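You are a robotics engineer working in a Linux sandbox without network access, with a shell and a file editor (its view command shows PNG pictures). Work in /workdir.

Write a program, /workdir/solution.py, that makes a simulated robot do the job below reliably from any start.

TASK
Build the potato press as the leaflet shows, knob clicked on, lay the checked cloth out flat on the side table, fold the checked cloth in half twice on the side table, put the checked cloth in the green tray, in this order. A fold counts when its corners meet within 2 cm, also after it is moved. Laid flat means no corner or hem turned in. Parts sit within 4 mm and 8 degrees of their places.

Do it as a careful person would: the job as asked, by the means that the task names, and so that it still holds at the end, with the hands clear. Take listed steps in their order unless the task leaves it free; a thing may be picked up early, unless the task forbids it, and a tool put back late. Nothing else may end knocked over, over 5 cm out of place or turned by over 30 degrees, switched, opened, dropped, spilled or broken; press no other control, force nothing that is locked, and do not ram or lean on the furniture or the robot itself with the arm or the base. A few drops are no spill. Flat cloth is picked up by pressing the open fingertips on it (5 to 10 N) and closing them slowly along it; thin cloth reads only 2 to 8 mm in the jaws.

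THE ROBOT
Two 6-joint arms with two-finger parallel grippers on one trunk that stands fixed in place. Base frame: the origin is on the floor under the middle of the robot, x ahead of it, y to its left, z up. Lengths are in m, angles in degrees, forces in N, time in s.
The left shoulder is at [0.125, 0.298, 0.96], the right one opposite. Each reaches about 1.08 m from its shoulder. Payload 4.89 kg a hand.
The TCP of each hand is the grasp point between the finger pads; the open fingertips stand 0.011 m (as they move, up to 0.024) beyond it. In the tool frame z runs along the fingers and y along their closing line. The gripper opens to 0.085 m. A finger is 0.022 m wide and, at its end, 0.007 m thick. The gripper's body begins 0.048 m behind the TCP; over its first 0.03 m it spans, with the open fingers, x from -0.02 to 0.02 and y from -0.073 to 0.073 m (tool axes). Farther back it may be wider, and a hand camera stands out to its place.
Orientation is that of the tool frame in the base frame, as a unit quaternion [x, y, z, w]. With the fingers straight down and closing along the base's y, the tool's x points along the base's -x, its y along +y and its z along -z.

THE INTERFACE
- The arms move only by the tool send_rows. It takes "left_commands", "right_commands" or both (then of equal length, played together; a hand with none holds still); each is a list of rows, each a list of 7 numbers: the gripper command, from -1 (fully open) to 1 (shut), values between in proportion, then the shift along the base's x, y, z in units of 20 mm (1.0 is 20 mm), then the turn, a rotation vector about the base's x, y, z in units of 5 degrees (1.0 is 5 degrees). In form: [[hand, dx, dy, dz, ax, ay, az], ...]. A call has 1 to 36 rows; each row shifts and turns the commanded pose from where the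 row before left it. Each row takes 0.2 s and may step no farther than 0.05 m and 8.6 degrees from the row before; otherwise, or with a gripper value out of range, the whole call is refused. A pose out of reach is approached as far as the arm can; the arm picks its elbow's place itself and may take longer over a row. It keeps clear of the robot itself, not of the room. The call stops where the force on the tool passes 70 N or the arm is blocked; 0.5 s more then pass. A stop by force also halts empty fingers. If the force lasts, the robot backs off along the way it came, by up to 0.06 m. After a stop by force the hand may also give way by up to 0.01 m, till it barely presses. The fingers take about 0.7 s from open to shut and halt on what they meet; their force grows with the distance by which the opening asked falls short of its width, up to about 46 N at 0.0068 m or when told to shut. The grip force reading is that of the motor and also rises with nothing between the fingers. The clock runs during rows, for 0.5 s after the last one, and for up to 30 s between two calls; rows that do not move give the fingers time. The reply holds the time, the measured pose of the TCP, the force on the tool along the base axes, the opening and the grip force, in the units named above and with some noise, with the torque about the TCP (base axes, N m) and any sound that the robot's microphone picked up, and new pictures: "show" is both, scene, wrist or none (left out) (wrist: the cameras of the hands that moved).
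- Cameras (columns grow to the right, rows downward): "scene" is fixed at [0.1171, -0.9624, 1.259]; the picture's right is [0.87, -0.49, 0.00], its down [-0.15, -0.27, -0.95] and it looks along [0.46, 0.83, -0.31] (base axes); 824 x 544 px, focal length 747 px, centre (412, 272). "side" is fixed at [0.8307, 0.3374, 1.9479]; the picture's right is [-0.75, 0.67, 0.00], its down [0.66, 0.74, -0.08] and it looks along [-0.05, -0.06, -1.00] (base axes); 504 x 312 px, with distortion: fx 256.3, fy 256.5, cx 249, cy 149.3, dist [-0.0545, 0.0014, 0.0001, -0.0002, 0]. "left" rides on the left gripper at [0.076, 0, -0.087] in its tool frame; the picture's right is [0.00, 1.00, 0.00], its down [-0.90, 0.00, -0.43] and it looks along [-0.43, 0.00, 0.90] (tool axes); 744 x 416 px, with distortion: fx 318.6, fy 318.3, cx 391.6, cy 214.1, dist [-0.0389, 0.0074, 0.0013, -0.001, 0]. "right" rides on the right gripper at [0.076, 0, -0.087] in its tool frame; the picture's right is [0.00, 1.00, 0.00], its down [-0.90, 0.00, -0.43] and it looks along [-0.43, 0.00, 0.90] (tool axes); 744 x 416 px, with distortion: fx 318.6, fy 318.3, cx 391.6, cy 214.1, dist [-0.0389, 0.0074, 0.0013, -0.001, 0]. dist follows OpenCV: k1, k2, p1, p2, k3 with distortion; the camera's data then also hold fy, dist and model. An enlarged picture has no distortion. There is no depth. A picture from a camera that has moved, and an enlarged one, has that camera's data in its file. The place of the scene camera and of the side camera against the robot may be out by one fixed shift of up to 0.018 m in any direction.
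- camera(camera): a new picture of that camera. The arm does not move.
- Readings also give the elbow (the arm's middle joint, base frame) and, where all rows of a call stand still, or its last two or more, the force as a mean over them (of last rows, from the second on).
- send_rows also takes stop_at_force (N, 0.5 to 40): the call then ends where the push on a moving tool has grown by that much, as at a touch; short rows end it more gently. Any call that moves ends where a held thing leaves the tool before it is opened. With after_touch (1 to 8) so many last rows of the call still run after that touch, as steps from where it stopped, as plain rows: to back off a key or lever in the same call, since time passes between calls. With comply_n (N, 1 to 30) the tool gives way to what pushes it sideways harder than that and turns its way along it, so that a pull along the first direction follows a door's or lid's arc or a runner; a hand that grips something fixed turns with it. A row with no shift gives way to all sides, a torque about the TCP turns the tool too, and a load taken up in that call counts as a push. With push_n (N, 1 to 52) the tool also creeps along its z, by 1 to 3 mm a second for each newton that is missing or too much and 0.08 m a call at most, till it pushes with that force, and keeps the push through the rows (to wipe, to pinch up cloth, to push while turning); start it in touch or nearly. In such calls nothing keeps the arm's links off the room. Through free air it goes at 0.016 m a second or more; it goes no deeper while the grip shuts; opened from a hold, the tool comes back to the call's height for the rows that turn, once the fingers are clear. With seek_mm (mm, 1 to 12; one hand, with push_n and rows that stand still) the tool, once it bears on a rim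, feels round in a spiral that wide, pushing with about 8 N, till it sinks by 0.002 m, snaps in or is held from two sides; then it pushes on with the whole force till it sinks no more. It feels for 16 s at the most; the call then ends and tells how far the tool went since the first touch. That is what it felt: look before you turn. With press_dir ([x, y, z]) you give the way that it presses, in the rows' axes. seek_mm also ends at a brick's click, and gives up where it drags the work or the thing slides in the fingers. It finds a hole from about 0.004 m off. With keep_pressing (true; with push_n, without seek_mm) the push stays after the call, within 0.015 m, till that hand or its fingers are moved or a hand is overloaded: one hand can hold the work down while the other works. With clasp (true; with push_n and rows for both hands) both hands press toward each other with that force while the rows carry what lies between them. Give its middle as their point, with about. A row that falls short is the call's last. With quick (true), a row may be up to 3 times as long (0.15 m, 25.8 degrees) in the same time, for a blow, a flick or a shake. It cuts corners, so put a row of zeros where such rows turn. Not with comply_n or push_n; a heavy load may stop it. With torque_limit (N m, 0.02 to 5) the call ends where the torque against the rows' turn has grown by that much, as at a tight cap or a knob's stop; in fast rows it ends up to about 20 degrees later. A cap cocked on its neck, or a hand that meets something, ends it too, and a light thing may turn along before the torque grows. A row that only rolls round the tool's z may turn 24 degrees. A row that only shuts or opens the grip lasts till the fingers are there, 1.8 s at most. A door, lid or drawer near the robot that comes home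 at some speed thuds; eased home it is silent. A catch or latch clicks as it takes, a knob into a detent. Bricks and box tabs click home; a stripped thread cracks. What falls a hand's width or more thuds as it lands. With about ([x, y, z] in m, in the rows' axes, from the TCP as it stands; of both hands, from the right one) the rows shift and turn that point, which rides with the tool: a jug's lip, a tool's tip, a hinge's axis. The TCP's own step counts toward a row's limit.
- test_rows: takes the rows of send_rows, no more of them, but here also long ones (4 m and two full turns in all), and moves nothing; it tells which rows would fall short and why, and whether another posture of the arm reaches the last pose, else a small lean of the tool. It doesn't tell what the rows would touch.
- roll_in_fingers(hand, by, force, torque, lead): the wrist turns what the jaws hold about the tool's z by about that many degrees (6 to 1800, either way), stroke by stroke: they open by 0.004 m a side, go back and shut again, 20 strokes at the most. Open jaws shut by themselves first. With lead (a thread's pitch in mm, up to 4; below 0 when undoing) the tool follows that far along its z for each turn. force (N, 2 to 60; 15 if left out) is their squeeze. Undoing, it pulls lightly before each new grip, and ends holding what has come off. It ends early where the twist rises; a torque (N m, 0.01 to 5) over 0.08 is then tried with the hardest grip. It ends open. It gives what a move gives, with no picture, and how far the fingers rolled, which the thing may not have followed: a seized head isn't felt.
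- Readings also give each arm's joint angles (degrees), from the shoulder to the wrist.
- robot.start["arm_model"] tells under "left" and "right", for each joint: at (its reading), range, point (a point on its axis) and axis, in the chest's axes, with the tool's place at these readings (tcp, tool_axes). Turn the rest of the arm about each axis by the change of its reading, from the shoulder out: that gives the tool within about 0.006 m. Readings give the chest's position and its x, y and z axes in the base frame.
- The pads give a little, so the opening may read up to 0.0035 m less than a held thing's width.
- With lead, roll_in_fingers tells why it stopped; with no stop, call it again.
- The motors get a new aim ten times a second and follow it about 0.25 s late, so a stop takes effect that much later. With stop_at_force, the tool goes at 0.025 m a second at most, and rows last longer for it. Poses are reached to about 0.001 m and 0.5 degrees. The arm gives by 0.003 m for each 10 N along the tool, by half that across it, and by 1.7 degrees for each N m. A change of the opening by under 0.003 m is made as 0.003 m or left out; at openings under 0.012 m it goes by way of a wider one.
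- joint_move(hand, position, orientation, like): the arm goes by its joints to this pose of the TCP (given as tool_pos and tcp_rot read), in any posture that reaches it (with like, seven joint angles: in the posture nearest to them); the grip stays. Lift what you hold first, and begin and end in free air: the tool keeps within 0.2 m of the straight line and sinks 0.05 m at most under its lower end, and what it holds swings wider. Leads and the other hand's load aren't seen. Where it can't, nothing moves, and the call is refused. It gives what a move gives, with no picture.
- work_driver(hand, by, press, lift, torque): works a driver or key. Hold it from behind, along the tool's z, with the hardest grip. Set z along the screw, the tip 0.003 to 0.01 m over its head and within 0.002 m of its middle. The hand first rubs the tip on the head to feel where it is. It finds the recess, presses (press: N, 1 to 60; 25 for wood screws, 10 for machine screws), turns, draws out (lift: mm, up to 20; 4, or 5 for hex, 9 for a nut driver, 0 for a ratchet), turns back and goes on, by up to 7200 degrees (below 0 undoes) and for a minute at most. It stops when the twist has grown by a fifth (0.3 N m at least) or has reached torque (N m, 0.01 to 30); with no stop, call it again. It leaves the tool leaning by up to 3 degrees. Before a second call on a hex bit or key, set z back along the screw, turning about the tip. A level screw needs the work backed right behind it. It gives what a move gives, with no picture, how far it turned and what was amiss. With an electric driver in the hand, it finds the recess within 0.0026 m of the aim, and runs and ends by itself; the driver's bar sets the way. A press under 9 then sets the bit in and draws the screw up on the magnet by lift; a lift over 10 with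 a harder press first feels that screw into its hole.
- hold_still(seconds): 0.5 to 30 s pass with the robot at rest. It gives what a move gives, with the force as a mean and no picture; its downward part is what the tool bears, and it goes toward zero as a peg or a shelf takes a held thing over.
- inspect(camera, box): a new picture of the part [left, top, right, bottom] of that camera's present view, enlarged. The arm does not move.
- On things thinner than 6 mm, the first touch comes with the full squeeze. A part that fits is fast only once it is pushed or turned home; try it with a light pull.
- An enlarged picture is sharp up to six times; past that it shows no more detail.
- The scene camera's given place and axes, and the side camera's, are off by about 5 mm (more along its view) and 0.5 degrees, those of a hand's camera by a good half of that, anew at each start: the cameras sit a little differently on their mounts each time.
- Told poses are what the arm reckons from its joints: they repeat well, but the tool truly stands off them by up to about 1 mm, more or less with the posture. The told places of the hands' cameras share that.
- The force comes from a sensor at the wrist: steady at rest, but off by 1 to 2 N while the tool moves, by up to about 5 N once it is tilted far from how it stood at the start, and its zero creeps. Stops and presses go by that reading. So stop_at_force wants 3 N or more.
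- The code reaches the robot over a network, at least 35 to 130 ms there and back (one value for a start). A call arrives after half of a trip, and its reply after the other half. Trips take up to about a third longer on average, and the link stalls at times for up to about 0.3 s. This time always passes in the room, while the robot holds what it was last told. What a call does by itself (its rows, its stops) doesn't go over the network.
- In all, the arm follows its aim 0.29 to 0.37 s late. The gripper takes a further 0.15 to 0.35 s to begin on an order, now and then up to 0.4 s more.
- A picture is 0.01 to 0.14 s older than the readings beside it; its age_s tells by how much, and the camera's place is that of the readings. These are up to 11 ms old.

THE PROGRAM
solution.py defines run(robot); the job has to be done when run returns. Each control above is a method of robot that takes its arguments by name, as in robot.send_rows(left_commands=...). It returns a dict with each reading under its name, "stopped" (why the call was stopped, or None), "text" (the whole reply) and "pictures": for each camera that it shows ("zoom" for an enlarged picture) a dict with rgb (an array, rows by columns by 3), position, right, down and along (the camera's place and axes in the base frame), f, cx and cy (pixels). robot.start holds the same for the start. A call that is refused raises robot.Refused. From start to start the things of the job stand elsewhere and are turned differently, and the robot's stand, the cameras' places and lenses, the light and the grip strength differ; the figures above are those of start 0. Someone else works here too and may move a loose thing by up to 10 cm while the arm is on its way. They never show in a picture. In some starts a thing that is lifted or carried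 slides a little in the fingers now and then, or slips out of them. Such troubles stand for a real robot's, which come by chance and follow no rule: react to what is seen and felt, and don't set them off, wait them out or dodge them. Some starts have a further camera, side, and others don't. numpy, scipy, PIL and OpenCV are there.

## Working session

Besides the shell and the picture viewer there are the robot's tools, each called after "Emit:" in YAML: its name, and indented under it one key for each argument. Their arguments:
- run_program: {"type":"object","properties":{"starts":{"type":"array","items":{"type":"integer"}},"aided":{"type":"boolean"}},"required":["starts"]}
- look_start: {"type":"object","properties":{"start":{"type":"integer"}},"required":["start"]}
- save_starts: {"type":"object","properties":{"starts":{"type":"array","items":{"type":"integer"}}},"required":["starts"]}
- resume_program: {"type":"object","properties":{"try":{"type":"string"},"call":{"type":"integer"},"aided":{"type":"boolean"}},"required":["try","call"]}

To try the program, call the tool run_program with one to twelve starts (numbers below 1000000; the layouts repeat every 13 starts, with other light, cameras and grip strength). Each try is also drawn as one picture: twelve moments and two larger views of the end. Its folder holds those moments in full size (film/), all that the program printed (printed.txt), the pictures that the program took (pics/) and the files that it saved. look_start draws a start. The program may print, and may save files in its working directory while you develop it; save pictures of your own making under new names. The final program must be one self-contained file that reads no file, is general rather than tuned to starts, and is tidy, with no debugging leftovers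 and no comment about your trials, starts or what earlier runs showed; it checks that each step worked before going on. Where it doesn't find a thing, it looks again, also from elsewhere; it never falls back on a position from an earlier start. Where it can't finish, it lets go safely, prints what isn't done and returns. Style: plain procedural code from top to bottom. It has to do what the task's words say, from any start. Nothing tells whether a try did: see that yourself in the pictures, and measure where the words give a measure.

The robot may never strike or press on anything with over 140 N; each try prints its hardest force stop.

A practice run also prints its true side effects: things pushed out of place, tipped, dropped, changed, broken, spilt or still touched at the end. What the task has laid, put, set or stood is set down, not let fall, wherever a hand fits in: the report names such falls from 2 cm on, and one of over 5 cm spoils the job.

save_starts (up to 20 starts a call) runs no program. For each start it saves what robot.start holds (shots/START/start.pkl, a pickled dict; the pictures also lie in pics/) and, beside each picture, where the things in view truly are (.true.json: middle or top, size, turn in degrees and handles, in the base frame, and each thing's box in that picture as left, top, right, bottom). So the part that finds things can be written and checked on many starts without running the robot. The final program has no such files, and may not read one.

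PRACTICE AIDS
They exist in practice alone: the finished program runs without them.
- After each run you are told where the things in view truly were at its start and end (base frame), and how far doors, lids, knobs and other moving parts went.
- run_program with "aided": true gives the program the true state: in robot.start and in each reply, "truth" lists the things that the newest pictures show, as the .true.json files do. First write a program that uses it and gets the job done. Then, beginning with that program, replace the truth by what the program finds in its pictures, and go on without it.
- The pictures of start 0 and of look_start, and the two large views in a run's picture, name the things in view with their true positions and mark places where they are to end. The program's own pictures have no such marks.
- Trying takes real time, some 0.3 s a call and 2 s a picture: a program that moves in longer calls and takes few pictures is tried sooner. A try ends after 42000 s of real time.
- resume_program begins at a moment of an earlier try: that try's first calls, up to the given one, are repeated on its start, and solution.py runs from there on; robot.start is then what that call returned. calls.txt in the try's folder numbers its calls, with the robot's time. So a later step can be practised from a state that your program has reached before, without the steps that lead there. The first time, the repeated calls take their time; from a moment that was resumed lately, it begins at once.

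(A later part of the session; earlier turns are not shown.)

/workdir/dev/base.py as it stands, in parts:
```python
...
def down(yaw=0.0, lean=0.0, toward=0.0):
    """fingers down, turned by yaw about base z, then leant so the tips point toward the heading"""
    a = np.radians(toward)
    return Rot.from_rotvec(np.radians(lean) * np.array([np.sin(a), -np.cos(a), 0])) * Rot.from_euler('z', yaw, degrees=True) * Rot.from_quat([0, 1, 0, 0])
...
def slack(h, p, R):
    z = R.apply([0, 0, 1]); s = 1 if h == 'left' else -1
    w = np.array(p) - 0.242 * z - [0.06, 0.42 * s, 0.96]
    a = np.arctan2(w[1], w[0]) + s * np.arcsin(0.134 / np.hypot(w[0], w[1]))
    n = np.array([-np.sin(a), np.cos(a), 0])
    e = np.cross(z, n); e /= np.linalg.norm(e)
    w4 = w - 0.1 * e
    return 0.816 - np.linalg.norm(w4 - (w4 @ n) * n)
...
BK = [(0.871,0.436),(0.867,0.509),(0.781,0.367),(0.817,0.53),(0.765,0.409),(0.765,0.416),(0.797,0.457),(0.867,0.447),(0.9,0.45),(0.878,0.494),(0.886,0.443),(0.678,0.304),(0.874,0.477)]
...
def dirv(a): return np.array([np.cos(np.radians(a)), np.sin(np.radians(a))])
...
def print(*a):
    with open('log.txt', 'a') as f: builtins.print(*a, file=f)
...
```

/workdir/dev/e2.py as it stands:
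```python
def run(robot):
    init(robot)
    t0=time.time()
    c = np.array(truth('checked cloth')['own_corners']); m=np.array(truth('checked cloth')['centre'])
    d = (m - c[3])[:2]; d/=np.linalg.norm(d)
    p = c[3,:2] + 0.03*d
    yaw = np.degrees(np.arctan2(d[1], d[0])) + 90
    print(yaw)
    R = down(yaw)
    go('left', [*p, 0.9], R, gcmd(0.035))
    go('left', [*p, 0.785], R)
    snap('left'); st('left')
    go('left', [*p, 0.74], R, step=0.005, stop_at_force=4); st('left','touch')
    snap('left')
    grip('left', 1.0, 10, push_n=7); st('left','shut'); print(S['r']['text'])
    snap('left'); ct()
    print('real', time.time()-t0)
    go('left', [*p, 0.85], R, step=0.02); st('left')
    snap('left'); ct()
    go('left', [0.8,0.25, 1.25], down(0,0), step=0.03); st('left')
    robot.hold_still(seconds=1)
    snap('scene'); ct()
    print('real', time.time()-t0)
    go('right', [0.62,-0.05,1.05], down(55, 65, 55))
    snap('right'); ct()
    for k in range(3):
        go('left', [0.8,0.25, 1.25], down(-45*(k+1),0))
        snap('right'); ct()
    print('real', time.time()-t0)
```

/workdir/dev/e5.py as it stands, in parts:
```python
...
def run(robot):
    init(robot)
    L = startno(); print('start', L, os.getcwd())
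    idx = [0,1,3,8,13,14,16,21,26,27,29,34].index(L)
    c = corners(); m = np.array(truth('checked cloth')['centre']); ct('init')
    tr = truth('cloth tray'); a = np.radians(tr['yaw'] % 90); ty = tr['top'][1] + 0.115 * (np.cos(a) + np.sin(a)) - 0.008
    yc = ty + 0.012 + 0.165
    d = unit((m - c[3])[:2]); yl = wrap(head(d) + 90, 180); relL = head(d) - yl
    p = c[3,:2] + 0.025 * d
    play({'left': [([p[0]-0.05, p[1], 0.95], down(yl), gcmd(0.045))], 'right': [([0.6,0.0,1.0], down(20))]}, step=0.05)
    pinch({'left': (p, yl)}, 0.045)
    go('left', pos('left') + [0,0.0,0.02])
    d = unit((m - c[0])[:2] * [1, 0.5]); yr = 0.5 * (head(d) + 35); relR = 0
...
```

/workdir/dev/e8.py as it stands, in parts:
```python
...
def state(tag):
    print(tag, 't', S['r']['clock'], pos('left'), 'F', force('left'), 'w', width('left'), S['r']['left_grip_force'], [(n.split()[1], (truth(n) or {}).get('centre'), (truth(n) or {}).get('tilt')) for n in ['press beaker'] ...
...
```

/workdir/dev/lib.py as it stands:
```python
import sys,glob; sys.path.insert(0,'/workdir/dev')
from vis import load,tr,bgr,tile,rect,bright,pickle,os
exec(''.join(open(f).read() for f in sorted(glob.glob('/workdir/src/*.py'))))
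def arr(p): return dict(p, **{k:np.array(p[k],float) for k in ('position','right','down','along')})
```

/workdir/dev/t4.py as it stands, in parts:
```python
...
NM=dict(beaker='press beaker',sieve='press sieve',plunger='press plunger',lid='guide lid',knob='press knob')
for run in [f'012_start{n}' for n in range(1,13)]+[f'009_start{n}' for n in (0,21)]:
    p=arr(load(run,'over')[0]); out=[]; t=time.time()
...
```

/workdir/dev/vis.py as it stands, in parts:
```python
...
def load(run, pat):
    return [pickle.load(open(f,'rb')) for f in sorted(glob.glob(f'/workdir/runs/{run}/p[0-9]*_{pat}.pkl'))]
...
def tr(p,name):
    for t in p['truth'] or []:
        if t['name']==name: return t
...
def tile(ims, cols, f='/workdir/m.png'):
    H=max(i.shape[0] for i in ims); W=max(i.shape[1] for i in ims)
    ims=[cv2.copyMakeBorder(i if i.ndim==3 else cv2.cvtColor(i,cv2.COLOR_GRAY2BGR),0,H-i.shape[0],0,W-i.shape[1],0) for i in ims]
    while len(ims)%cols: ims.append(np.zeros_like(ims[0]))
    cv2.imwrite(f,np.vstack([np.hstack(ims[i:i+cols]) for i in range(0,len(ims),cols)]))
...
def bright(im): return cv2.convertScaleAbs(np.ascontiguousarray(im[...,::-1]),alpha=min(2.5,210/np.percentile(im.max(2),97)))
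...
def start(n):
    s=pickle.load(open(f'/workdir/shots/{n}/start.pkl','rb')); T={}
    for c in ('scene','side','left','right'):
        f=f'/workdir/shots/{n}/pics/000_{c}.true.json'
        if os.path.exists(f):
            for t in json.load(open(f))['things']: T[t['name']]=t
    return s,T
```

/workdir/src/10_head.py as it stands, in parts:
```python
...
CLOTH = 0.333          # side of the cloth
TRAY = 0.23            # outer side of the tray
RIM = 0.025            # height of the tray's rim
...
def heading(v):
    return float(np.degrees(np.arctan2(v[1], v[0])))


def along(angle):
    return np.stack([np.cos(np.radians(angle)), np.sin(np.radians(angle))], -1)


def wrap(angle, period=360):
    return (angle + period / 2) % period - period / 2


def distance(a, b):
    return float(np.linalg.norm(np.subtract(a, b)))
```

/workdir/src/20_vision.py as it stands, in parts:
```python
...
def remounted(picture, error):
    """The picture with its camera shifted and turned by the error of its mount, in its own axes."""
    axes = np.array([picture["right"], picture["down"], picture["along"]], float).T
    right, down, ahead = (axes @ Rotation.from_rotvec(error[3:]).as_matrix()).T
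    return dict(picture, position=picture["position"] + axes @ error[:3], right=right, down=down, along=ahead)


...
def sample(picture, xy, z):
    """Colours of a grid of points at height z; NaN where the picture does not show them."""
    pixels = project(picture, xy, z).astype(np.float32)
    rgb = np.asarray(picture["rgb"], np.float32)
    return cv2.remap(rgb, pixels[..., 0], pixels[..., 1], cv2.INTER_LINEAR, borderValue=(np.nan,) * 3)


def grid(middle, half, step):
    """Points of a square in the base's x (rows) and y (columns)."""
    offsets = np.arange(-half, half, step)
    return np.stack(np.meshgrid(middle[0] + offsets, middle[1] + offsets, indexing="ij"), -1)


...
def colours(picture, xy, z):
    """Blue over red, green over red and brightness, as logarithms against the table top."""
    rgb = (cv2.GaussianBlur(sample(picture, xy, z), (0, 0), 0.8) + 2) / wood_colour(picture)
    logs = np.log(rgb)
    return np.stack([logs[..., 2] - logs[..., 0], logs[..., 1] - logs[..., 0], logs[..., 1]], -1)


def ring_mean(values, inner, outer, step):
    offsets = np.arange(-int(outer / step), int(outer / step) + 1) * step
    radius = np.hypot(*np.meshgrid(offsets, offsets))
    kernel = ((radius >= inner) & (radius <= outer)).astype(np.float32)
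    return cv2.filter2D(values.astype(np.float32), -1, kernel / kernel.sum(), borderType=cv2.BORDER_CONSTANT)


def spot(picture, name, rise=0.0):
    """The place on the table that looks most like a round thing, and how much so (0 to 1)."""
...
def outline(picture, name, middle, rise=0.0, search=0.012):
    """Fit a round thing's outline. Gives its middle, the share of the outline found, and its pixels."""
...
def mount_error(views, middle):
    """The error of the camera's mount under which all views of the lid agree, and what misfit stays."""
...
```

```bash
cd /workdir; grep -n -i "beaker\|push" dev/e2.py dev/e3.py dev/e4.py dev/e5.py | head -20
cat > dev/t6.py <<'EOF'
from lib import *
ims=[]
for run,nm in [(f'012_start{n}','cr1') for n in range(1,13)]:
    p=arr(load(run,nm)[0]); t=tr(p,'checked cloth'); m=np.array(t['centre'][:2]); C=np.array(t['own_corners'])
    xy=grid(m,0.16,0.001)[::-1,::-1]
    im=bright(np.nan_to_num(sample(p,xy,0.745)).astype(np.uint8))
    for i,c in enumerate(C):
        u=((xy[0,0]-c[:2])/0.001)[::-1].astype(int); cv2.circle(im,tuple(map(int,u)),3,(0,0,255),-1); cv2.putText(im,'%d:%d'%(i,(c[2]-.74)*1000),tuple(map(int,u+4)),0,.4,(0,0,255),1)
    cv2.putText(im,run,(3,12),0,.4,(0,255,255),1)
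    ims.append(im)
tile(ims,4)
EOF
cd dev; python t6.py
```

```text
dev/e2.py:15:    grip('left', 1.0, 10, push_n=7); st('left','shut'); print(S['r']['text'])
dev/e3.py:17:    b = np.array(T['press beaker']['centre'])
dev/e3.py:29:        for n in ('press beaker','press sieve','press plunger','guide lid','press knob'):
dev/e4.py:8:    note(S['robot'].send_rows(**{h + '_commands': [[float(g), 0,0,0,0,0,0] for g in gs] for h in spots}, push_n=7, press_dir=[0,0,-1]))
```

View /workdir/m.png

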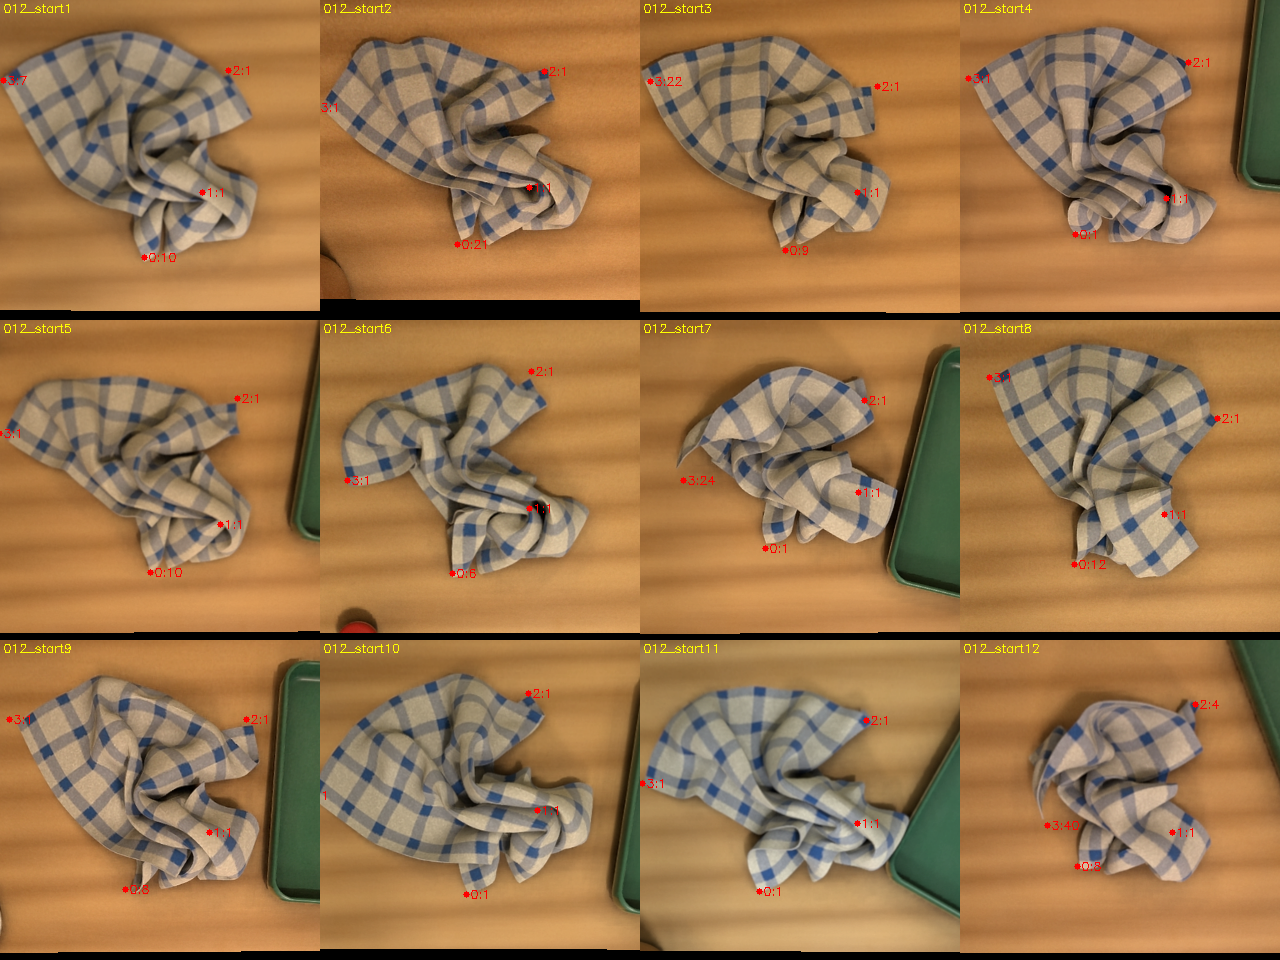

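```bash
cd /workdir/dev; cat > t7.py <<'EOF'
from lib import *
from vis import start
for n in range(13):
    s,T=start(n); print(n, s['chest position'], s['left_tool_pos'], s['right_tool_pos'], np.round(s['left_tcp_rot'],2), [ (k,v.get('top'),v.get('size')) for k,v in T.items() if 'table' in k][:1], T['press beaker']['centre'], T['cloth tray']['top'], T['cloth tray']['yaw'])
print(T.keys())
for n in range(1,13):
    p=arr(load(f'012_start{n}','over2')[0])
    xy=grid([0.6,0.1],0.3,0.001); seen=colours(p,xy,TABLE)
    wood=(np.abs(seen[...,0])<0.25)
    g=np.nan_to_num(cv2.GaussianBlur(np.nan_to_num(seen[...,0]),(0,0),1.5)); d=-(np.roll(g,-2,0)-np.roll(g,2,0))[240:360]
    e=xy[240+np.argmax(d,0),0,0]; y=xy[0,:,1]; ok=np.abs(e-np.median(e))<0.01
    print(n,np.polyfit(y[ok]-0.1,e[ok],1).round(4),ok.mean().round(2))
EOF
python t7.py
cat > t8.py <<'EOF'
exec(open('base.py').read().split('import os, builtins')[0])
def at(p, R): return (np.array(p, float) - 0.024 * R.apply([0, 0, 1]), R)
for b in BK:
    out=[]
    for hd in (90,100,115):
        for lean in (30,45):
            for yaw in (hd-180,hd):
                R=down(yaw,lean,hd); out.append(round(slack('left',*at([*(np.array(b)-0.06*dirv(hd)),0.755],R)),3))
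    print(b,out)
EOF
python t8.py
```

```text
0 [-0.0001, -0.0002, 0.9602] [0.524, 0.5132, 1.105] [0.4733, -0.0313, 1.1002] [ 0.  1. -0. -0.] [('side table', [0.895, 0.2, 0.74], [1.23, 0.59])] [0.871, 0.436, 0.777] [0.909, -0.182, 0.744] -58.0
1 [-0.0001, -0.0, 0.96] [0.4756, 0.4799, 1.0261] [0.5608, 0.0151, 1.0063] [-0.  1.  0.  0.] [] [0.867, 0.509, 0.777] [0.868, -0.178, 0.744] -65.0
2 [0.0002, -0.0, 0.9601] [0.5928, 0.5134, 1.09] [0.5593, -0.0337, 1.031] [0. 1. 0. 0.] [('side table', [0.895, 0.2, 0.74], [1.23, 0.59])] [0.781, 0.367, 0.777] [0.865, -0.165, 0.744] -71.0
3 [-0.0, -0.0002, 0.9598] [0.3761, 0.476, 1.0518] [0.5609, 0.0018, 1.0377] [0. 1. 0. 0.] [] [0.817, 0.53, 0.777] [0.848, -0.153, 0.744] -117.0
4 [-0.0001, -0.0, 0.96] [0.4723, 0.5636, 1.0779] [0.5591, -0.0431, 1.0144] [ 0.  1. -0.  0.] [('side table', [0.895, 0.2, 0.74], [1.23, 0.59])] [0.765, 0.409, 0.777] [0.889, -0.061, 0.744] -97.0
5 [-0.0, -0.0, 0.96] [0.5307, 0.5416, 0.9992] [0.5575, -0.0587, 1.0731] [0. 1. 0. 0.] [('side table', [0.895, 0.2, 0.74], [1.23, 0.59])] [0.765, 0.416, 0.777] [0.894, -0.114, 0.744] -99.0
6 [-0.0001, -0.0002, 0.9599] [0.4213, 0.4905, 1.0546] [0.474, 0.0149, 1.1071] [ 0.  1. -0.  0.] [('side table', [0.895, 0.25, 0.74], [1.23, 0.59])] [0.797, 0.457, 0.777] [0.792, -0.116, 0.744] -65.0
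7 [-0.0, 0.0001, 0.9599] [0.4301, 0.4647, 1.0679] [0.5603, -0.0036, 1.0476] [0. 1. 0. 0.] [] [0.867, 0.447, 0.777] [0.826, -0.07, 0.744] -104.0
8 [0.0, -0.0001, 0.9598] [0.5135, 0.5883, 1.0942] [0.5585, 0.0399, 1.0528] [0. 1. 0. 0.] [('side table', [0.895, 0.2, 0.74], [1.23, 0.59])] [0.9, 0.45, 0.777] [0.858, -0.165, 0.744] -116.0
9 [-0.0001, 0.0001, 0.96] [0.5077, 0.4431, 1.0227] [0.5593, -0.0336, 1.0527] [0. 1. 0. 0.] [('side table', [0.895, 0.2, 0.74], [1.23, 0.59])] [0.878, 0.494, 0.777] [0.839, -0.081, 0.744] -94.0
10 [-0.0001, 0.0002, 0.96] [0.5007, 0.4105, 1.043] [0.5601, -0.0078, 1.0947] [0. 1. 0. 0.] [('side table', [0.895, 0.2, 0.74], [1.23, 0.59])] [0.886, 0.443, 0.777] [0.891, -0.086, 0.744] -99.0
11 [0.0001, -0.0001, 0.96] [0.5395, 0.4664, 1.0851] [0.5606, 0.0, 1.0184] [0. 1. 0. 0.] [('side table', [0.895, 0.2, 0.74], [1.23, 0.59])] [0.678, 0.304, 0.777] [0.838, -0.102, 0.744] -120.0
12 [0.0, 0.0001, 0.96] [0.5114, 0.501, 1.0607] [0.5583, -0.0531, 1.0271] [0. 1. 0. 0.] [('side table', [0.895, 0.2, 0.74], [1.23, 0.59])] [0.874, 0.477, 0.777] [0.925, -0.111, 0.744] -69.0
dict_keys(['press beaker', 'press sieve', 'press plunger', 'guide lid', 'press knob', 'checked cloth', 'side table', 'cloth tray'])
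1 [0.0008 0.591 ] 1.0
2 [-4.000e-04  5.985e-01] 0.95
3 [0.     0.5988] 1.0
4 [1.00e-04 5.97e-01] 1.0
5 [0.0078 0.5965] 0.92
6 [-5.000e-04  5.914e-01] 0.89
7 [0.0025 0.5995] 1.0
8 [0.0056 0.5944] 1.0
9 [0.0058 0.5906] 1.0
10 [0.0016 0.5978] 1.0
11 [0.0063 0.5956] 1.0
12 [0.0037 0.5928] 0.92
(0.871, 0.436) [np.float64(0.096), np.float64(0.096), np.float64(0.082), np.float64(0.082), np.float64(0.062), np.float64(0.062), np.float64(0.038), np.float64(0.038), np.float64(0.015), np.float64(0.015), np.float64(-0.025), np.float64(-0.025)]
(0.867, 0.509) [np.float64(0.113), np.float64(0.113), np.float64(0.104), np.float64(0.104), np.float64(0.079), np.float64(0.079), np.float64(0.06), np.float64(0.06), np.float64(0.03), np.float64(0.03), np.float64(-0.004), np.float64(-0.004)]
(0.781, 0.367) [np.float64(0.165), np.float64(0.165), np.float64(0.144), np.float64(0.144), np.float64(0.132), np.float64(0.132), np.float64(0.101), np.float64(0.101), np.float64(0.086), np.float64(0.086), np.float64(0.041), np.float64(0.041)]
(0.817, 0.53) [np.float64(0.166), np.float64(0.166), np.float64(0.158), np.float64(0.158), np.float64(0.132), np.float64(0.132), np.float64(0.114), np.float64(0.114), np.float64(0.082), np.float64(0.082), np.float64(0.049), np.float64(0.049)]
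(0.765, 0.409) [np.float64(0.193), np.float64(0.193), np.float64(0.176), np.float64(0.176), np.float64(0.16), np.float64(0.16), np.float64(0.132), np.float64(0.132), np.float64(0.113), np.float64(0.113), np.float64(0.071), np.float64(0.071)]
(0.765, 0.416) [np.float64(0.195), np.float64(0.195), np.float64(0.178), np.float64(0.178), np.float64(0.162), np.float64(0.162), np.float64(0.134), np.float64(0.134), np.float64(0.115), np.float64(0.115), np.float64(0.073), np.float64(0.073)]
(0.797, 0.457) [np.float64(0.174), np.float64(0.174), np.float64(0.161), np.float64(0.161), np.float64(0.14), np.float64(0.14), np.float64(0.117), np.float64(0.117), np.float64(0.092), np.float64(0.092), np.float64(0.054), np.float64(0.054)]
(0.867, 0.447) [np.float64(0.103), np.float64(0.103), np.float64(0.089), np.float64(0.089), np.float64(0.069), np.float64(0.069), np.float64(0.045), np.float64(0.045), np.float64(0.021), np.float64(0.021), np.float64(-0.018), np.float64(-0.018)]
(0.9, 0.45) [np.float64(0.07), np.float64(0.07), np.float64(0.058), np.float64(0.058), np.float64(0.037), np.float64(0.037), np.float64(0.014), np.float64(0.014), np.float64(-0.012), np.float64(-0.012), np.float64(-0.05), np.float64(-0.05)]
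(0.878, 0.494) [np.float64(0.1), np.float64(0.1), np.float64(0.09), np.float64(0.09), np.float64(0.066), np.float64(0.066), np.float64(0.046), np.float64(0.046), np.float64(0.017), np.float64(0.017), np.float64(-0.018), np.float64(-0.018)]
(0.886, 0.443) [np.float64(0.083), np.float64(0.083), np.float64(0.07), np.float64(0.07), np.float64(0.049), np.float64(0.049), np.float64(0.026), np.float64(0.026), np.float64(0.001), np.float64(0.001), np.float64(-0.038), np.float64(-0.038)]
(0.678, 0.304) [np.float64(0.236), np.float64(0.236), np.float64(0.206), np.float64(0.206), np.float64(0.204), np.float64(0.204), np.float64(0.165), np.float64(0.165), np.float64(0.162), np.float64(0.162), np.float64(0.111), np.float64(0.111)]
(0.874, 0.477) [np.float64(0.101), np.float64(0.101), np.float64(0.09), np.float64(0.09), np.float64(0.067), np.float64(0.067), np.float64(0.046), np.float64(0.046), np.float64(0.019), np.float64(0.019), np.float64(-0.018), np.float64(-0.018)]
```

```bash
cd /workdir/dev; cat > t6.py <<'EOF'
from lib import *
ims=[]
for run,nm,k in [('012_start1','over2',0),('012_start7','over2',0),('011_start0','flat',0),('011_start1','flat',-1),('011_start3','f1',0),('011_start3','f2',0)]:
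    p=arr(load(run,nm)[k]); ims.append(cv2.resize(bright(p['rgb']),None,fx=.7,fy=.7))
tile(ims,3)
EOF
python t6.py
```

```text
(no output)
```

View /workdir/m.png

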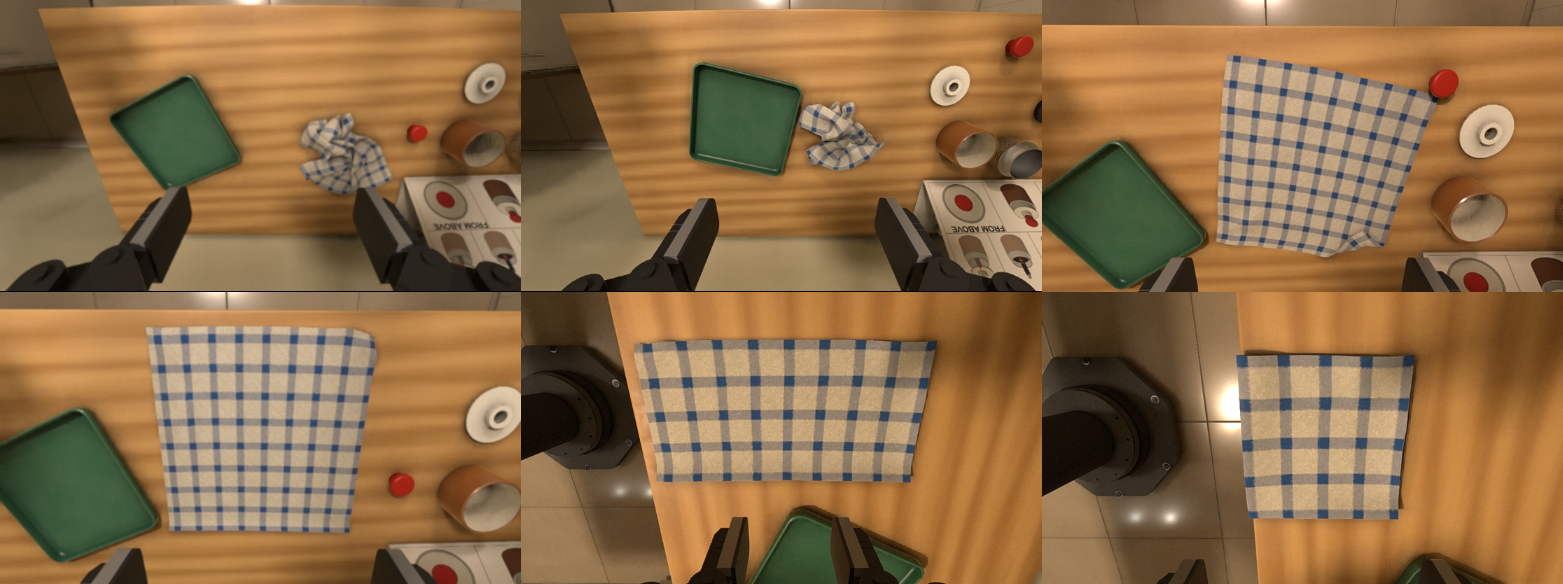

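```bash
cd /workdir; cat > src/25_flat_vision.py <<'EOF'
def green(seen):
    return seen[..., 1] - 0.5 * seen[..., 0] > 0.22


def largest_patch(mask, xy, weights):
    """Outline and filled mask of the connected patch that holds the most weight."""
    mask = cv2.morphologyEx(mask.astype(np.uint8), cv2.MORPH_OPEN, np.ones((3, 3), np.uint8))
    count, labels = cv2.connectedComponents(mask)
    totals = np.bincount(labels.ravel(), weights.ravel(), count)[1:]
    if not totals.any():
        return np.zeros((0, 2)), np.zeros_like(mask)
    contours, _ = cv2.findContours(np.uint8(labels == 1 + np.argmax(totals)), cv2.RETR_EXTERNAL, cv2.CHAIN_APPROX_NONE)
    columns, rows = contours[0][:, 0].T
    return xy[rows, columns], cv2.drawContours(np.zeros_like(mask), contours, 0, 1, -1)


def front_edge(picture):
    """The x of the table's front edge: where the wood begins, seen from the robot."""
    xy = grid(picture["position"][:2], 0.2, 0.001)
    tint = np.nanmedian(colours(picture, xy, TABLE)[..., 0], axis=1)
    tint, x = tint[np.isfinite(tint)], xy[np.isfinite(tint), 0, 0]
    first = np.argmax(np.convolve(tint < 0.2, np.ones(12), "valid") == 12)
    if first < 6:
        return None
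    near = slice(first - 6, first + 7)
    return float(x[near][np.argmin(np.gradient(tint[near]))])


def tray_in(picture):
    """The tray's middle and the heading of its sides, or None."""
    xy = grid(picture["position"][:2] + 0.15 * picture["along"][:2], 0.4, 0.002)
    mask = green(np.nan_to_num(colours(picture, xy, TABLE + RIM)))
    rim, _ = largest_patch(mask, xy, mask)
    if len(rim) < 100:
        return None
    middle, sides, angle = cv2.minAreaRect(rim.astype(np.float32))
    state['tray sides'] = sides
    return (np.array(middle), angle) if np.abs(np.subtract(sides, TRAY)).max() < 0.02 else None


def cloth_in(picture, z=TABLE + 0.002):
    """The cloth's outline over the table, its area, and how much of a small disc it covers at each point.

    That share is a half along a straight hem and a quarter at a square corner.
    """
    step = 0.001
    xy = grid(picture["position"][:2] + 0.1 * picture["along"][:2], 0.36, step)
    seen = np.nan_to_num(colours(picture, xy, z))
    woven = (seen[..., 0] > 0.3) & ~green(seen) & (xy[..., 0] > state["edge"])
    checks = cv2.erode(np.uint8(woven & (seen[..., 0] > 1.05)), np.ones((3, 3), np.uint8))
    woven &= cv2.distanceTransform(1 - checks, cv2.DIST_L2, 3) < 0.045 / step
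    hem, filled = largest_patch(woven, xy, checks)
    rows, columns = np.round((hem - xy[0, 0]) / step).astype(int).T
    return dict(hem=hem, cover=ring_mean(filled, 0, 0.018, step)[rows, columns], area=filled.sum() * step ** 2,
                middle=xy[filled > 0].mean(0) if len(hem) else None)


def outmost_tip(cloth, toward, away_from=None):
    """The pointed part of the cloth's outline that sticks out farthest toward a heading."""
    score = cloth["hem"] @ along(toward) - 0.6 * np.maximum(cloth["cover"] - 0.34, 0)
    if away_from is not None:
        score[np.linalg.norm(cloth["hem"] - away_from, axis=1) < 0.06] = -np.inf
    near = np.linalg.norm(cloth["hem"] - cloth["hem"][np.argmax(score)], axis=1) < 0.008
    return cloth["hem"][near][np.argmin(cloth["cover"][near])]


def corners_of(cloth):
    """Corners of the four straight lines that fit the outline: near right, near left, far left, far right."""
    middle, _, angle = cv2.minAreaRect(cloth["hem"].astype(np.float32))
    lines = []
    for bearing in wrap(angle, 90) + np.array([-90, 180, 90, 0]):
        out, sideways = (cloth["hem"] - middle) @ along(bearing), (cloth["hem"] - middle) @ along(bearing + 90)
        on_side = (out > 0) & (np.abs(sideways) < 0.8 * np.abs(sideways).max())
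        slope, offset = np.polyfit(sideways[on_side], out[on_side], 1)
        lines.append(np.append(along(bearing) - slope * along(bearing + 90), -offset))
    crossings = np.cross(lines, np.roll(lines, -1, axis=0))
    return middle + crossings[:, :2] / crossings[:, 2:]


def sides_of(corners):
    """Lengths of the near, left, far and right side."""
    return np.linalg.norm(corners - np.roll(corners, -1, axis=0), axis=1)


def corner_gaps(cloth, corners):
    """How far the outline falls short of each corner."""
    return np.linalg.norm(cloth["hem"][:, None] - corners, axis=2).min(0)


EOF
cd dev; cat > t9.py <<'EOF'
from lib import *
import warnings; warnings.simplefilter('ignore')
state['edge']=0.602
ims=[]
for run,nm in [(f'012_start{n}','cr1') for n in range(1,13)]:
    p=arr(load(run,nm)[0]); t=tr(p,'checked cloth'); m=np.array(t['centre'][:2]); C=np.array(t['own_corners'])
    c=cloth_in(p)
    xy=grid(m,0.16,0.001)[::-1,::-1]; U=lambda q: tuple(map(int,((xy[0,0]-q[:2])/0.001)[::-1]))
    im=bright(np.nan_to_num(sample(p,xy,0.742)).astype(np.uint8))
    for q in c['hem']: cv2.circle(im,U(q),0,(0,255,0),-1)
    L=outmost_tip(c,100); R=outmost_tip(c,157,L)
    for q in (L,R): cv2.circle(im,U(q),4,(0,0,255),1)
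    ims.append(im)
    o=arr(load(run,'over2')[0]); T=tr(o,'cloth tray'); f=tray_in(o)
    print(run,'area %.3f'%c['area'],(1000*(L-C[3,:2])).round(),(1000*(R-C[0,:2])).round(),'d %.3f'%distance(L,R),'edge',front_edge(o),'tray',f and ((1000*(f[0]-T['top'][:2])).round(),round(wrap(f[1]-T['yaw'],90),1)),np.round(state['tray sides'],3))
tile(ims,4)
EOF
python t9.py
```

```text
012_start1 area 0.038 [2. 4.] [-4.  1.] d 0.233 edge 0.5897000000000001 tray (array([-3.,  0.]), -0.6) [0.224 0.227]
012_start2 area 0.033 [ 1. -5.] [ 6. -3.] d 0.192 edge 0.5977000000000001 tray (array([ 4., -3.]), 0.5) [0.224 0.228]
012_start3 area 0.033 [12. 10.] [4. 5.] d 0.226 edge 0.5980000000000001 tray (array([0., 8.]), 0.4) [0.221 0.219]
012_start4 area 0.033 [ 2. -2.] [ -7. -35.] d 0.216 edge 0.5964 tray (array([1., 1.]), 0.7) [0.223 0.221]
012_start5 area 0.030 [-1. -3.] [1. 1.] d 0.202 edge 0.5957000000000001 tray (array([-5.,  2.]), -0.7) [0.22  0.217]
012_start6 area 0.029 [-5. -2.] [-4. -1.] d 0.139 edge 0.5906 tray (array([-5.,  3.]), -0.3) [0.221 0.221]
012_start7 area 0.024 [17.  6.] [ 6. -0.] d 0.118 edge 0.5980000000000001 tray (array([ 6., -2.]), 0.3) [0.226 0.224]
012_start8 area 0.034 [-0. -1.] [ 1. -0.] d 0.204 edge 0.5938000000000001 tray (array([-2., -2.]), -0.2) [0.226 0.224]
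012_start9 area 0.034 [-3. -8.] [-3. -7.] d 0.205 edge 0.5892000000000002 tray (array([-6., -7.]), 0.2) [0.225 0.222]
012_start10 area 0.037 [ 1. -4.] [ 2. -2.] d 0.188 edge 0.5972000000000002 tray (array([-0., -1.]), 0.5) [0.222 0.219]
012_start11 area 0.032 [ 1. -1.] [1. 2.] d 0.157 edge 0.5955000000000001 tray (array([-4.,  2.]), 0.1) [0.222 0.22 ]
012_start12 area 0.023 [22. 11.] [-2. -3.] d 0.078 edge 0.5921000000000001 tray (array([-1., -5.]), -0.3) [0.224 0.228]
```

View /workdir/m.png

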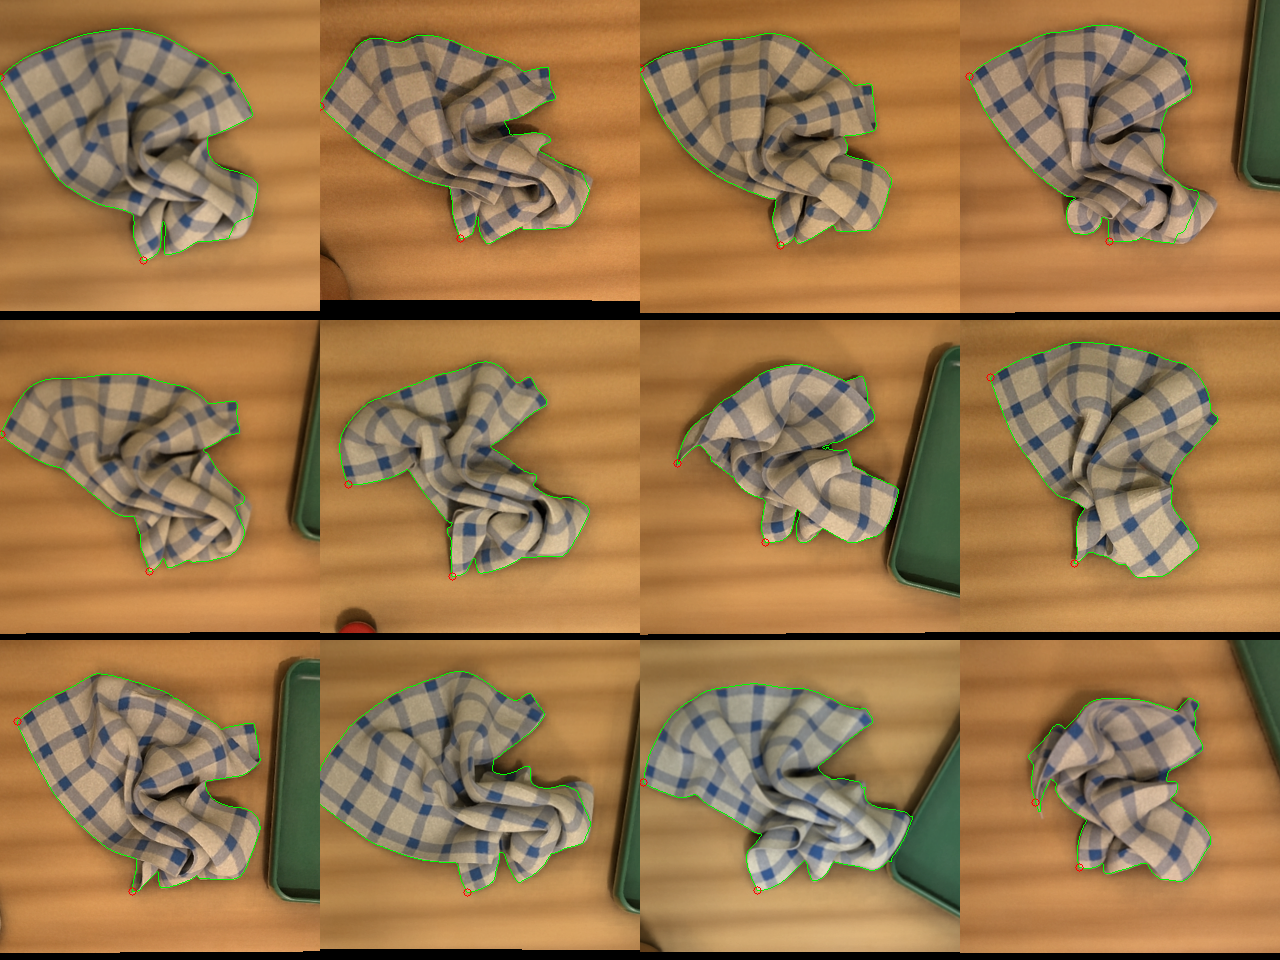

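```bash
cd /workdir; sed -i 's/< 0.045 \/ step/< 0.055 \/ step/' src/25_flat_vision.py; sed -i 's/^TRAY = 0.23 /TRAY = 0.225/' src/10_head.py; cd dev; cat > t10.py <<'EOF'
from lib import *
import warnings; warnings.simplefilter('ignore')
NM=dict(beaker='press beaker',sieve='press sieve',plunger='press plunger',lid='guide lid',knob='press knob')
for n in (0,2,4,5,6,7,9,10,11,12,21):
    run=f'009_start{n}'; views=[]
    P=[arr(p) for p in load(run,'cal')]; c0=np.array(tr(P[0],'guide lid')['centre'][:2])
    for p in P:
        c,s=spot(p,'lid'); c,q,px=outline(p,'lid',c); views.append((p,px))
    e,r=mount_error(views,c0)
    out=[]
    for k in ('sieve','plunger','lid','knob'):
        for p in load(run,k+'B')[-1:]:
            p=remounted(arr(p),e); T=np.array(tr(p,NM[k])['centre'][:2])
            c,q,px=outline(p,k,T+[0.002,-0.001],0,0.008)
            out.append('%s %.2f %+.1f %+.1f r%+.1f'%(k[:3],q,*((c-T)*1000),state['dr']*1000))
            c,q,px=outline(p,k,T+[0.03,-0.01],0,0.008); out[-1]+=' (%.2f)'%q
    print(run,'edge %.4f'%front_edge(remounted(arr(load(run,'over')[0]),e)),' | '.join(out))
state['edge']=0.602
for n in (0,1,3,8,13,14,16,21,26,27,29,34):
    run=f'011_start{n}'
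    for nm in ('flat','f1','f2'):
      for p in load(run,nm)[-1:]:
        p=arr(p); t=tr(p,'checked cloth'); C=np.array(t['own_corners']); c=cloth_in(p); K=corners_of(c)
        if nm=='flat':
            j=[np.argmin(np.linalg.norm(C[:,:2]-k,axis=1)) for k in K]
            print(n,nm,'area %.3f'%(c['area']/CLOTH**2),t['lies_open'],'sides',(sides_of(K)*1000).round(),'gaps',(corner_gaps(c,K)*1000).round(),'z',((C[j,2]-.74)*1000).round(),'d',(np.linalg.norm(C[j,:2]-K,axis=1)*1000).round())
        else:
            D=np.sort(np.linalg.norm(C[:,None]-C,axis=2),1)
            print('    ',nm,'area %.3f'%(c['area']/CLOTH**2),'sides',(sides_of(K)*1000).round(),'gaps',(corner_gaps(c,K)*1000).round(),'true',(1000*(D[:,1] if nm=='f1' else D[:,3])).round())
EOF
python t10.py
```

```text
009_start0 edge 0.5934 sie 1.00 +0.9 +0.5 r-0.1 (0.28) | plu 0.79 +1.2 -1.4 r-0.0 (0.18) | lid 0.87 +0.8 -0.5 r+0.1 (0.29) | kno 0.76 +0.7 -0.3 r-0.1 (0.31)
009_start2 edge 0.5935 sie 1.00 +0.1 -0.2 r-0.0 (0.34) | plu 0.77 +1.0 -1.3 r-0.1 (0.40) | lid 0.88 +0.3 -0.7 r+0.0 (0.43) | kno 0.77 -0.3 -0.5 r-0.2 (0.34)
009_start4 edge 0.5948 sie 0.86 +1.2 -0.6 r+0.0 (0.48) | plu 0.71 +1.4 -2.5 r+0.1 (0.32)
009_start5 edge 0.5932 sie 1.00 +0.1 -0.5 r+0.3 (0.24) | plu 0.72 +0.1 -1.2 r-0.0 (0.38) | lid 0.87 -0.8 +0.2 r+0.2 (0.29) | kno 0.84 -0.7 -0.1 r-0.1 (0.00)
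009_start6 edge 0.5938 sie 1.00 -1.4 -0.4 r-0.1 (0.24) | plu 0.80 -0.2 -1.5 r-0.1 (0.39) | lid 0.86 -1.8 -0.3 r+0.0 (0.39) | kno 0.83 -1.6 -1.0 r-0.1 (0.21)
009_start7 edge 0.5933 sie 0.84 +0.3 -0.4 r+0.2 (0.17) | plu 0.79 +0.5 -1.6 r+0.0 (0.31) | lid 0.88 -0.1 -0.6 r+0.2 (0.20) | kno 0.78 -0.1 -1.4 r-0.0 (0.20)
009_start9 edge 0.5919 sie 1.00 +0.2 -1.4 r+0.2 (0.34) | plu 0.89 +1.2 -1.3 r+0.1 (0.33) | lid 0.87 +0.1 -1.2 r+0.1 (0.30) | kno 0.78 +0.3 -1.2 r+0.0 (0.52)
009_start10 edge 0.5937 sie 0.78 +2.1 -1.9 r+0.7 (0.26) | plu 0.73 +0.2 -2.9 r+0.4 (0.29) | lid 0.87 +1.1 -1.3 r+0.4 (0.21) | kno 0.79 +0.6 -1.3 r+0.1 (0.19)
009_start11 edge 0.5944 sie 0.96 +0.5 -0.0 r+0.0 (0.30) | plu 0.74 +0.7 -0.2 r-0.2 (0.33)
009_start12 edge 0.5941 sie 1.00 +0.2 -1.0 r-0.0 (0.36) | plu 0.81 +0.6 -0.9 r-0.0 (0.19) | lid 0.87 +0.5 +0.0 r+0.0 (0.23) | kno 0.77 -0.2 -0.1 r-0.3 (0.20)
009_start21 edge 0.5927 sie 1.00 -0.4 -0.3 r-0.1 (0.37) | plu 0.83 -0.1 -1.8 r+0.0 (0.36) | lid 0.88 -0.4 -0.2 r+0.0 (0.22) | kno 0.72 -0.1 -0.7 r-0.0 (0.00)
0 flat area 1.002 1.0 sides [333. 329. 332. 336.] gaps [ 3.  6.  1. 10.] z [ 6.  1.  3. 19.] d [ 1.  2.  3. 28.]
     f1 area 0.551 sides [168. 342. 185. 346.] gaps [1. 8. 6. 2.] true [10. 54. 54. 10.]
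     f2 area 0.288 sides [236. 193. 152. 149.] gaps [11. 37.  9. 20.] true [ 79. 104.  95. 104.]
1 flat area 1.060 1.0 sides [338. 346. 341. 344.] gaps [ 2. 13.  1.  2.] z [ 2.  9. 10. 15.] d [ 7. 19.  5.  8.]
     f1 area 0.579 sides [172. 348. 190. 355.] gaps [2. 8. 8. 2.] true [11. 46. 46. 11.]
     f2 area 0.251 sides [234. 147. 170. 130.] gaps [25.  9. 15.  1.] true [41. 68. 67. 68.]
3 flat area 0.997 0.98 sides [332. 335. 328. 334.] gaps [5. 6. 4. 8.] z [1. 5. 5. 9.] d [10.  8. 10.  9.]
     f1 area 0.540 sides [198. 434. 213. 210.] gaps [ 0. 51. 48.  1.] true [ 7. 17. 17.  7.]
     f2 area 0.257 sides [172. 162. 171. 166.] gaps [0. 0. 1. 0.] true [13. 17. 17. 16.]
8 flat area 1.021 0.98 sides [338. 338. 328. 339.] gaps [5. 7. 1. 2.] z [ 1.  1.  8. 17.] d [ 6.  7.  3. 15.]
     f1 area 0.562 sides [169. 351. 184. 349.] gaps [ 4. 10. 10.  2.] true [12. 41. 41. 12.]
     f2 area 0.313 sides [233. 205. 166. 153.] gaps [ 9. 43. 13. 17.] true [ 91. 106.  99. 106.]
13 flat area 1.034 1.0 sides [334. 339. 338. 339.] gaps [3. 5. 2. 4.] z [4. 2. 9. 3.] d [ 4.  5. 10.  8.]
     f1 area 0.560 sides [176. 351. 172. 359.] gaps [ 7. 13.  1.  3.] true [ 6. 13. 13.  6.]
     f2 area 0.246 sides [175. 154. 174. 154.] gaps [0. 0. 1. 1.] true [14. 16. 18. 18.]
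14 flat area 1.000 1.0 sides [328. 332. 332. 336.] gaps [2. 5. 2. 1.] z [ 2.  2.  9. 12.] d [2. 4. 6. 7.]
     f1 area 0.529 sides [172. 341. 168. 344.] gaps [4. 8. 1. 2.] true [ 6. 10. 10.  6.]
     f2 area 0.233 sides [169. 149. 171. 150.] gaps [1. 1. 4. 1.] true [15. 13. 15. 14.]
16 flat area 1.027 0.98 sides [336. 336. 334. 340.] gaps [4. 5. 2. 0.] z [ 1.  3. 13. 15.] d [10.  6.  3.  8.]
     f1 area 0.541 sides [176. 344. 169. 347.] gaps [1. 8. 3. 3.] true [ 6. 12. 12.  6.]
     f2 area 0.231 sides [176. 144. 171. 147.] gaps [2. 1. 2. 2.] true [17. 15. 18. 18.]
21 flat area 1.009 1.0 sides [337. 334. 327. 338.] gaps [7. 6. 2. 6.] z [ 1.  1.  1. 10.] d [2. 9. 7. 8.]
     f1 area 0.536 sides [172. 348. 170. 343.] gaps [ 1. 12.  5.  2.] true [11.  8.  8. 11.]
     f2 area 0.244 sides [167. 156. 172. 158.] gaps [0. 1. 5. 1.] true [11. 12.  9. 12.]
26 flat area 1.030 1.0 sides [338. 341. 335. 334.] gaps [5. 7. 2. 3.] z [ 1.  1. 10. 10.] d [12. 14.  3. 10.]
     f1 area 0.554 sides [176. 353. 173. 346.] gaps [1. 9. 1. 2.] true [ 6. 16. 16.  6.]
     f2 area 0.238 sides [174. 147. 177. 149.] gaps [1. 0. 2. 1.] true [23. 22. 21. 23.]
27 flat area 1.041 1.0 sides [337. 340. 339. 340.] gaps [4. 4. 0. 5.] z [1. 3. 7. 9.] d [ 5.  3.  2. 13.]
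     f1 area 0.556 sides [178. 346. 173. 352.] gaps [1. 6. 1. 2.] true [ 5. 13. 13.  5.]
     f2 area 0.229 sides [177. 140. 175. 144.] gaps [0. 0. 1. 1.] true [13. 14. 14. 14.]
29 flat area 1.020 0.99 sides [336. 333. 335. 338.] gaps [2. 6. 1. 1.] z [ 1.  7.  4. 14.] d [2. 6. 1. 7.]
     f1 area 0.538 sides [175. 343. 171. 345.] gaps [1. 9. 1. 2.] true [ 8. 11. 11.  8.]
     f2 area 0.233 sides [176. 145. 172. 149.] gaps [1. 1. 5. 1.] true [17. 17. 17. 17.]
34 flat area 1.023 1.0 sides [337. 336. 332. 338.] gaps [6. 8. 2. 3.] z [ 3.  1.  7. 14.] d [5. 7. 6. 6.]
     f1 area 0.545 sides [174. 348. 171. 348.] gaps [ 3. 13.  2.  2.] true [18.  9.  9. 18.]
     f2 area 0.255 sides [189. 155. 185. 145.] gaps [13.  3. 11. 19.] true [34. 34. 26. 32.]
```

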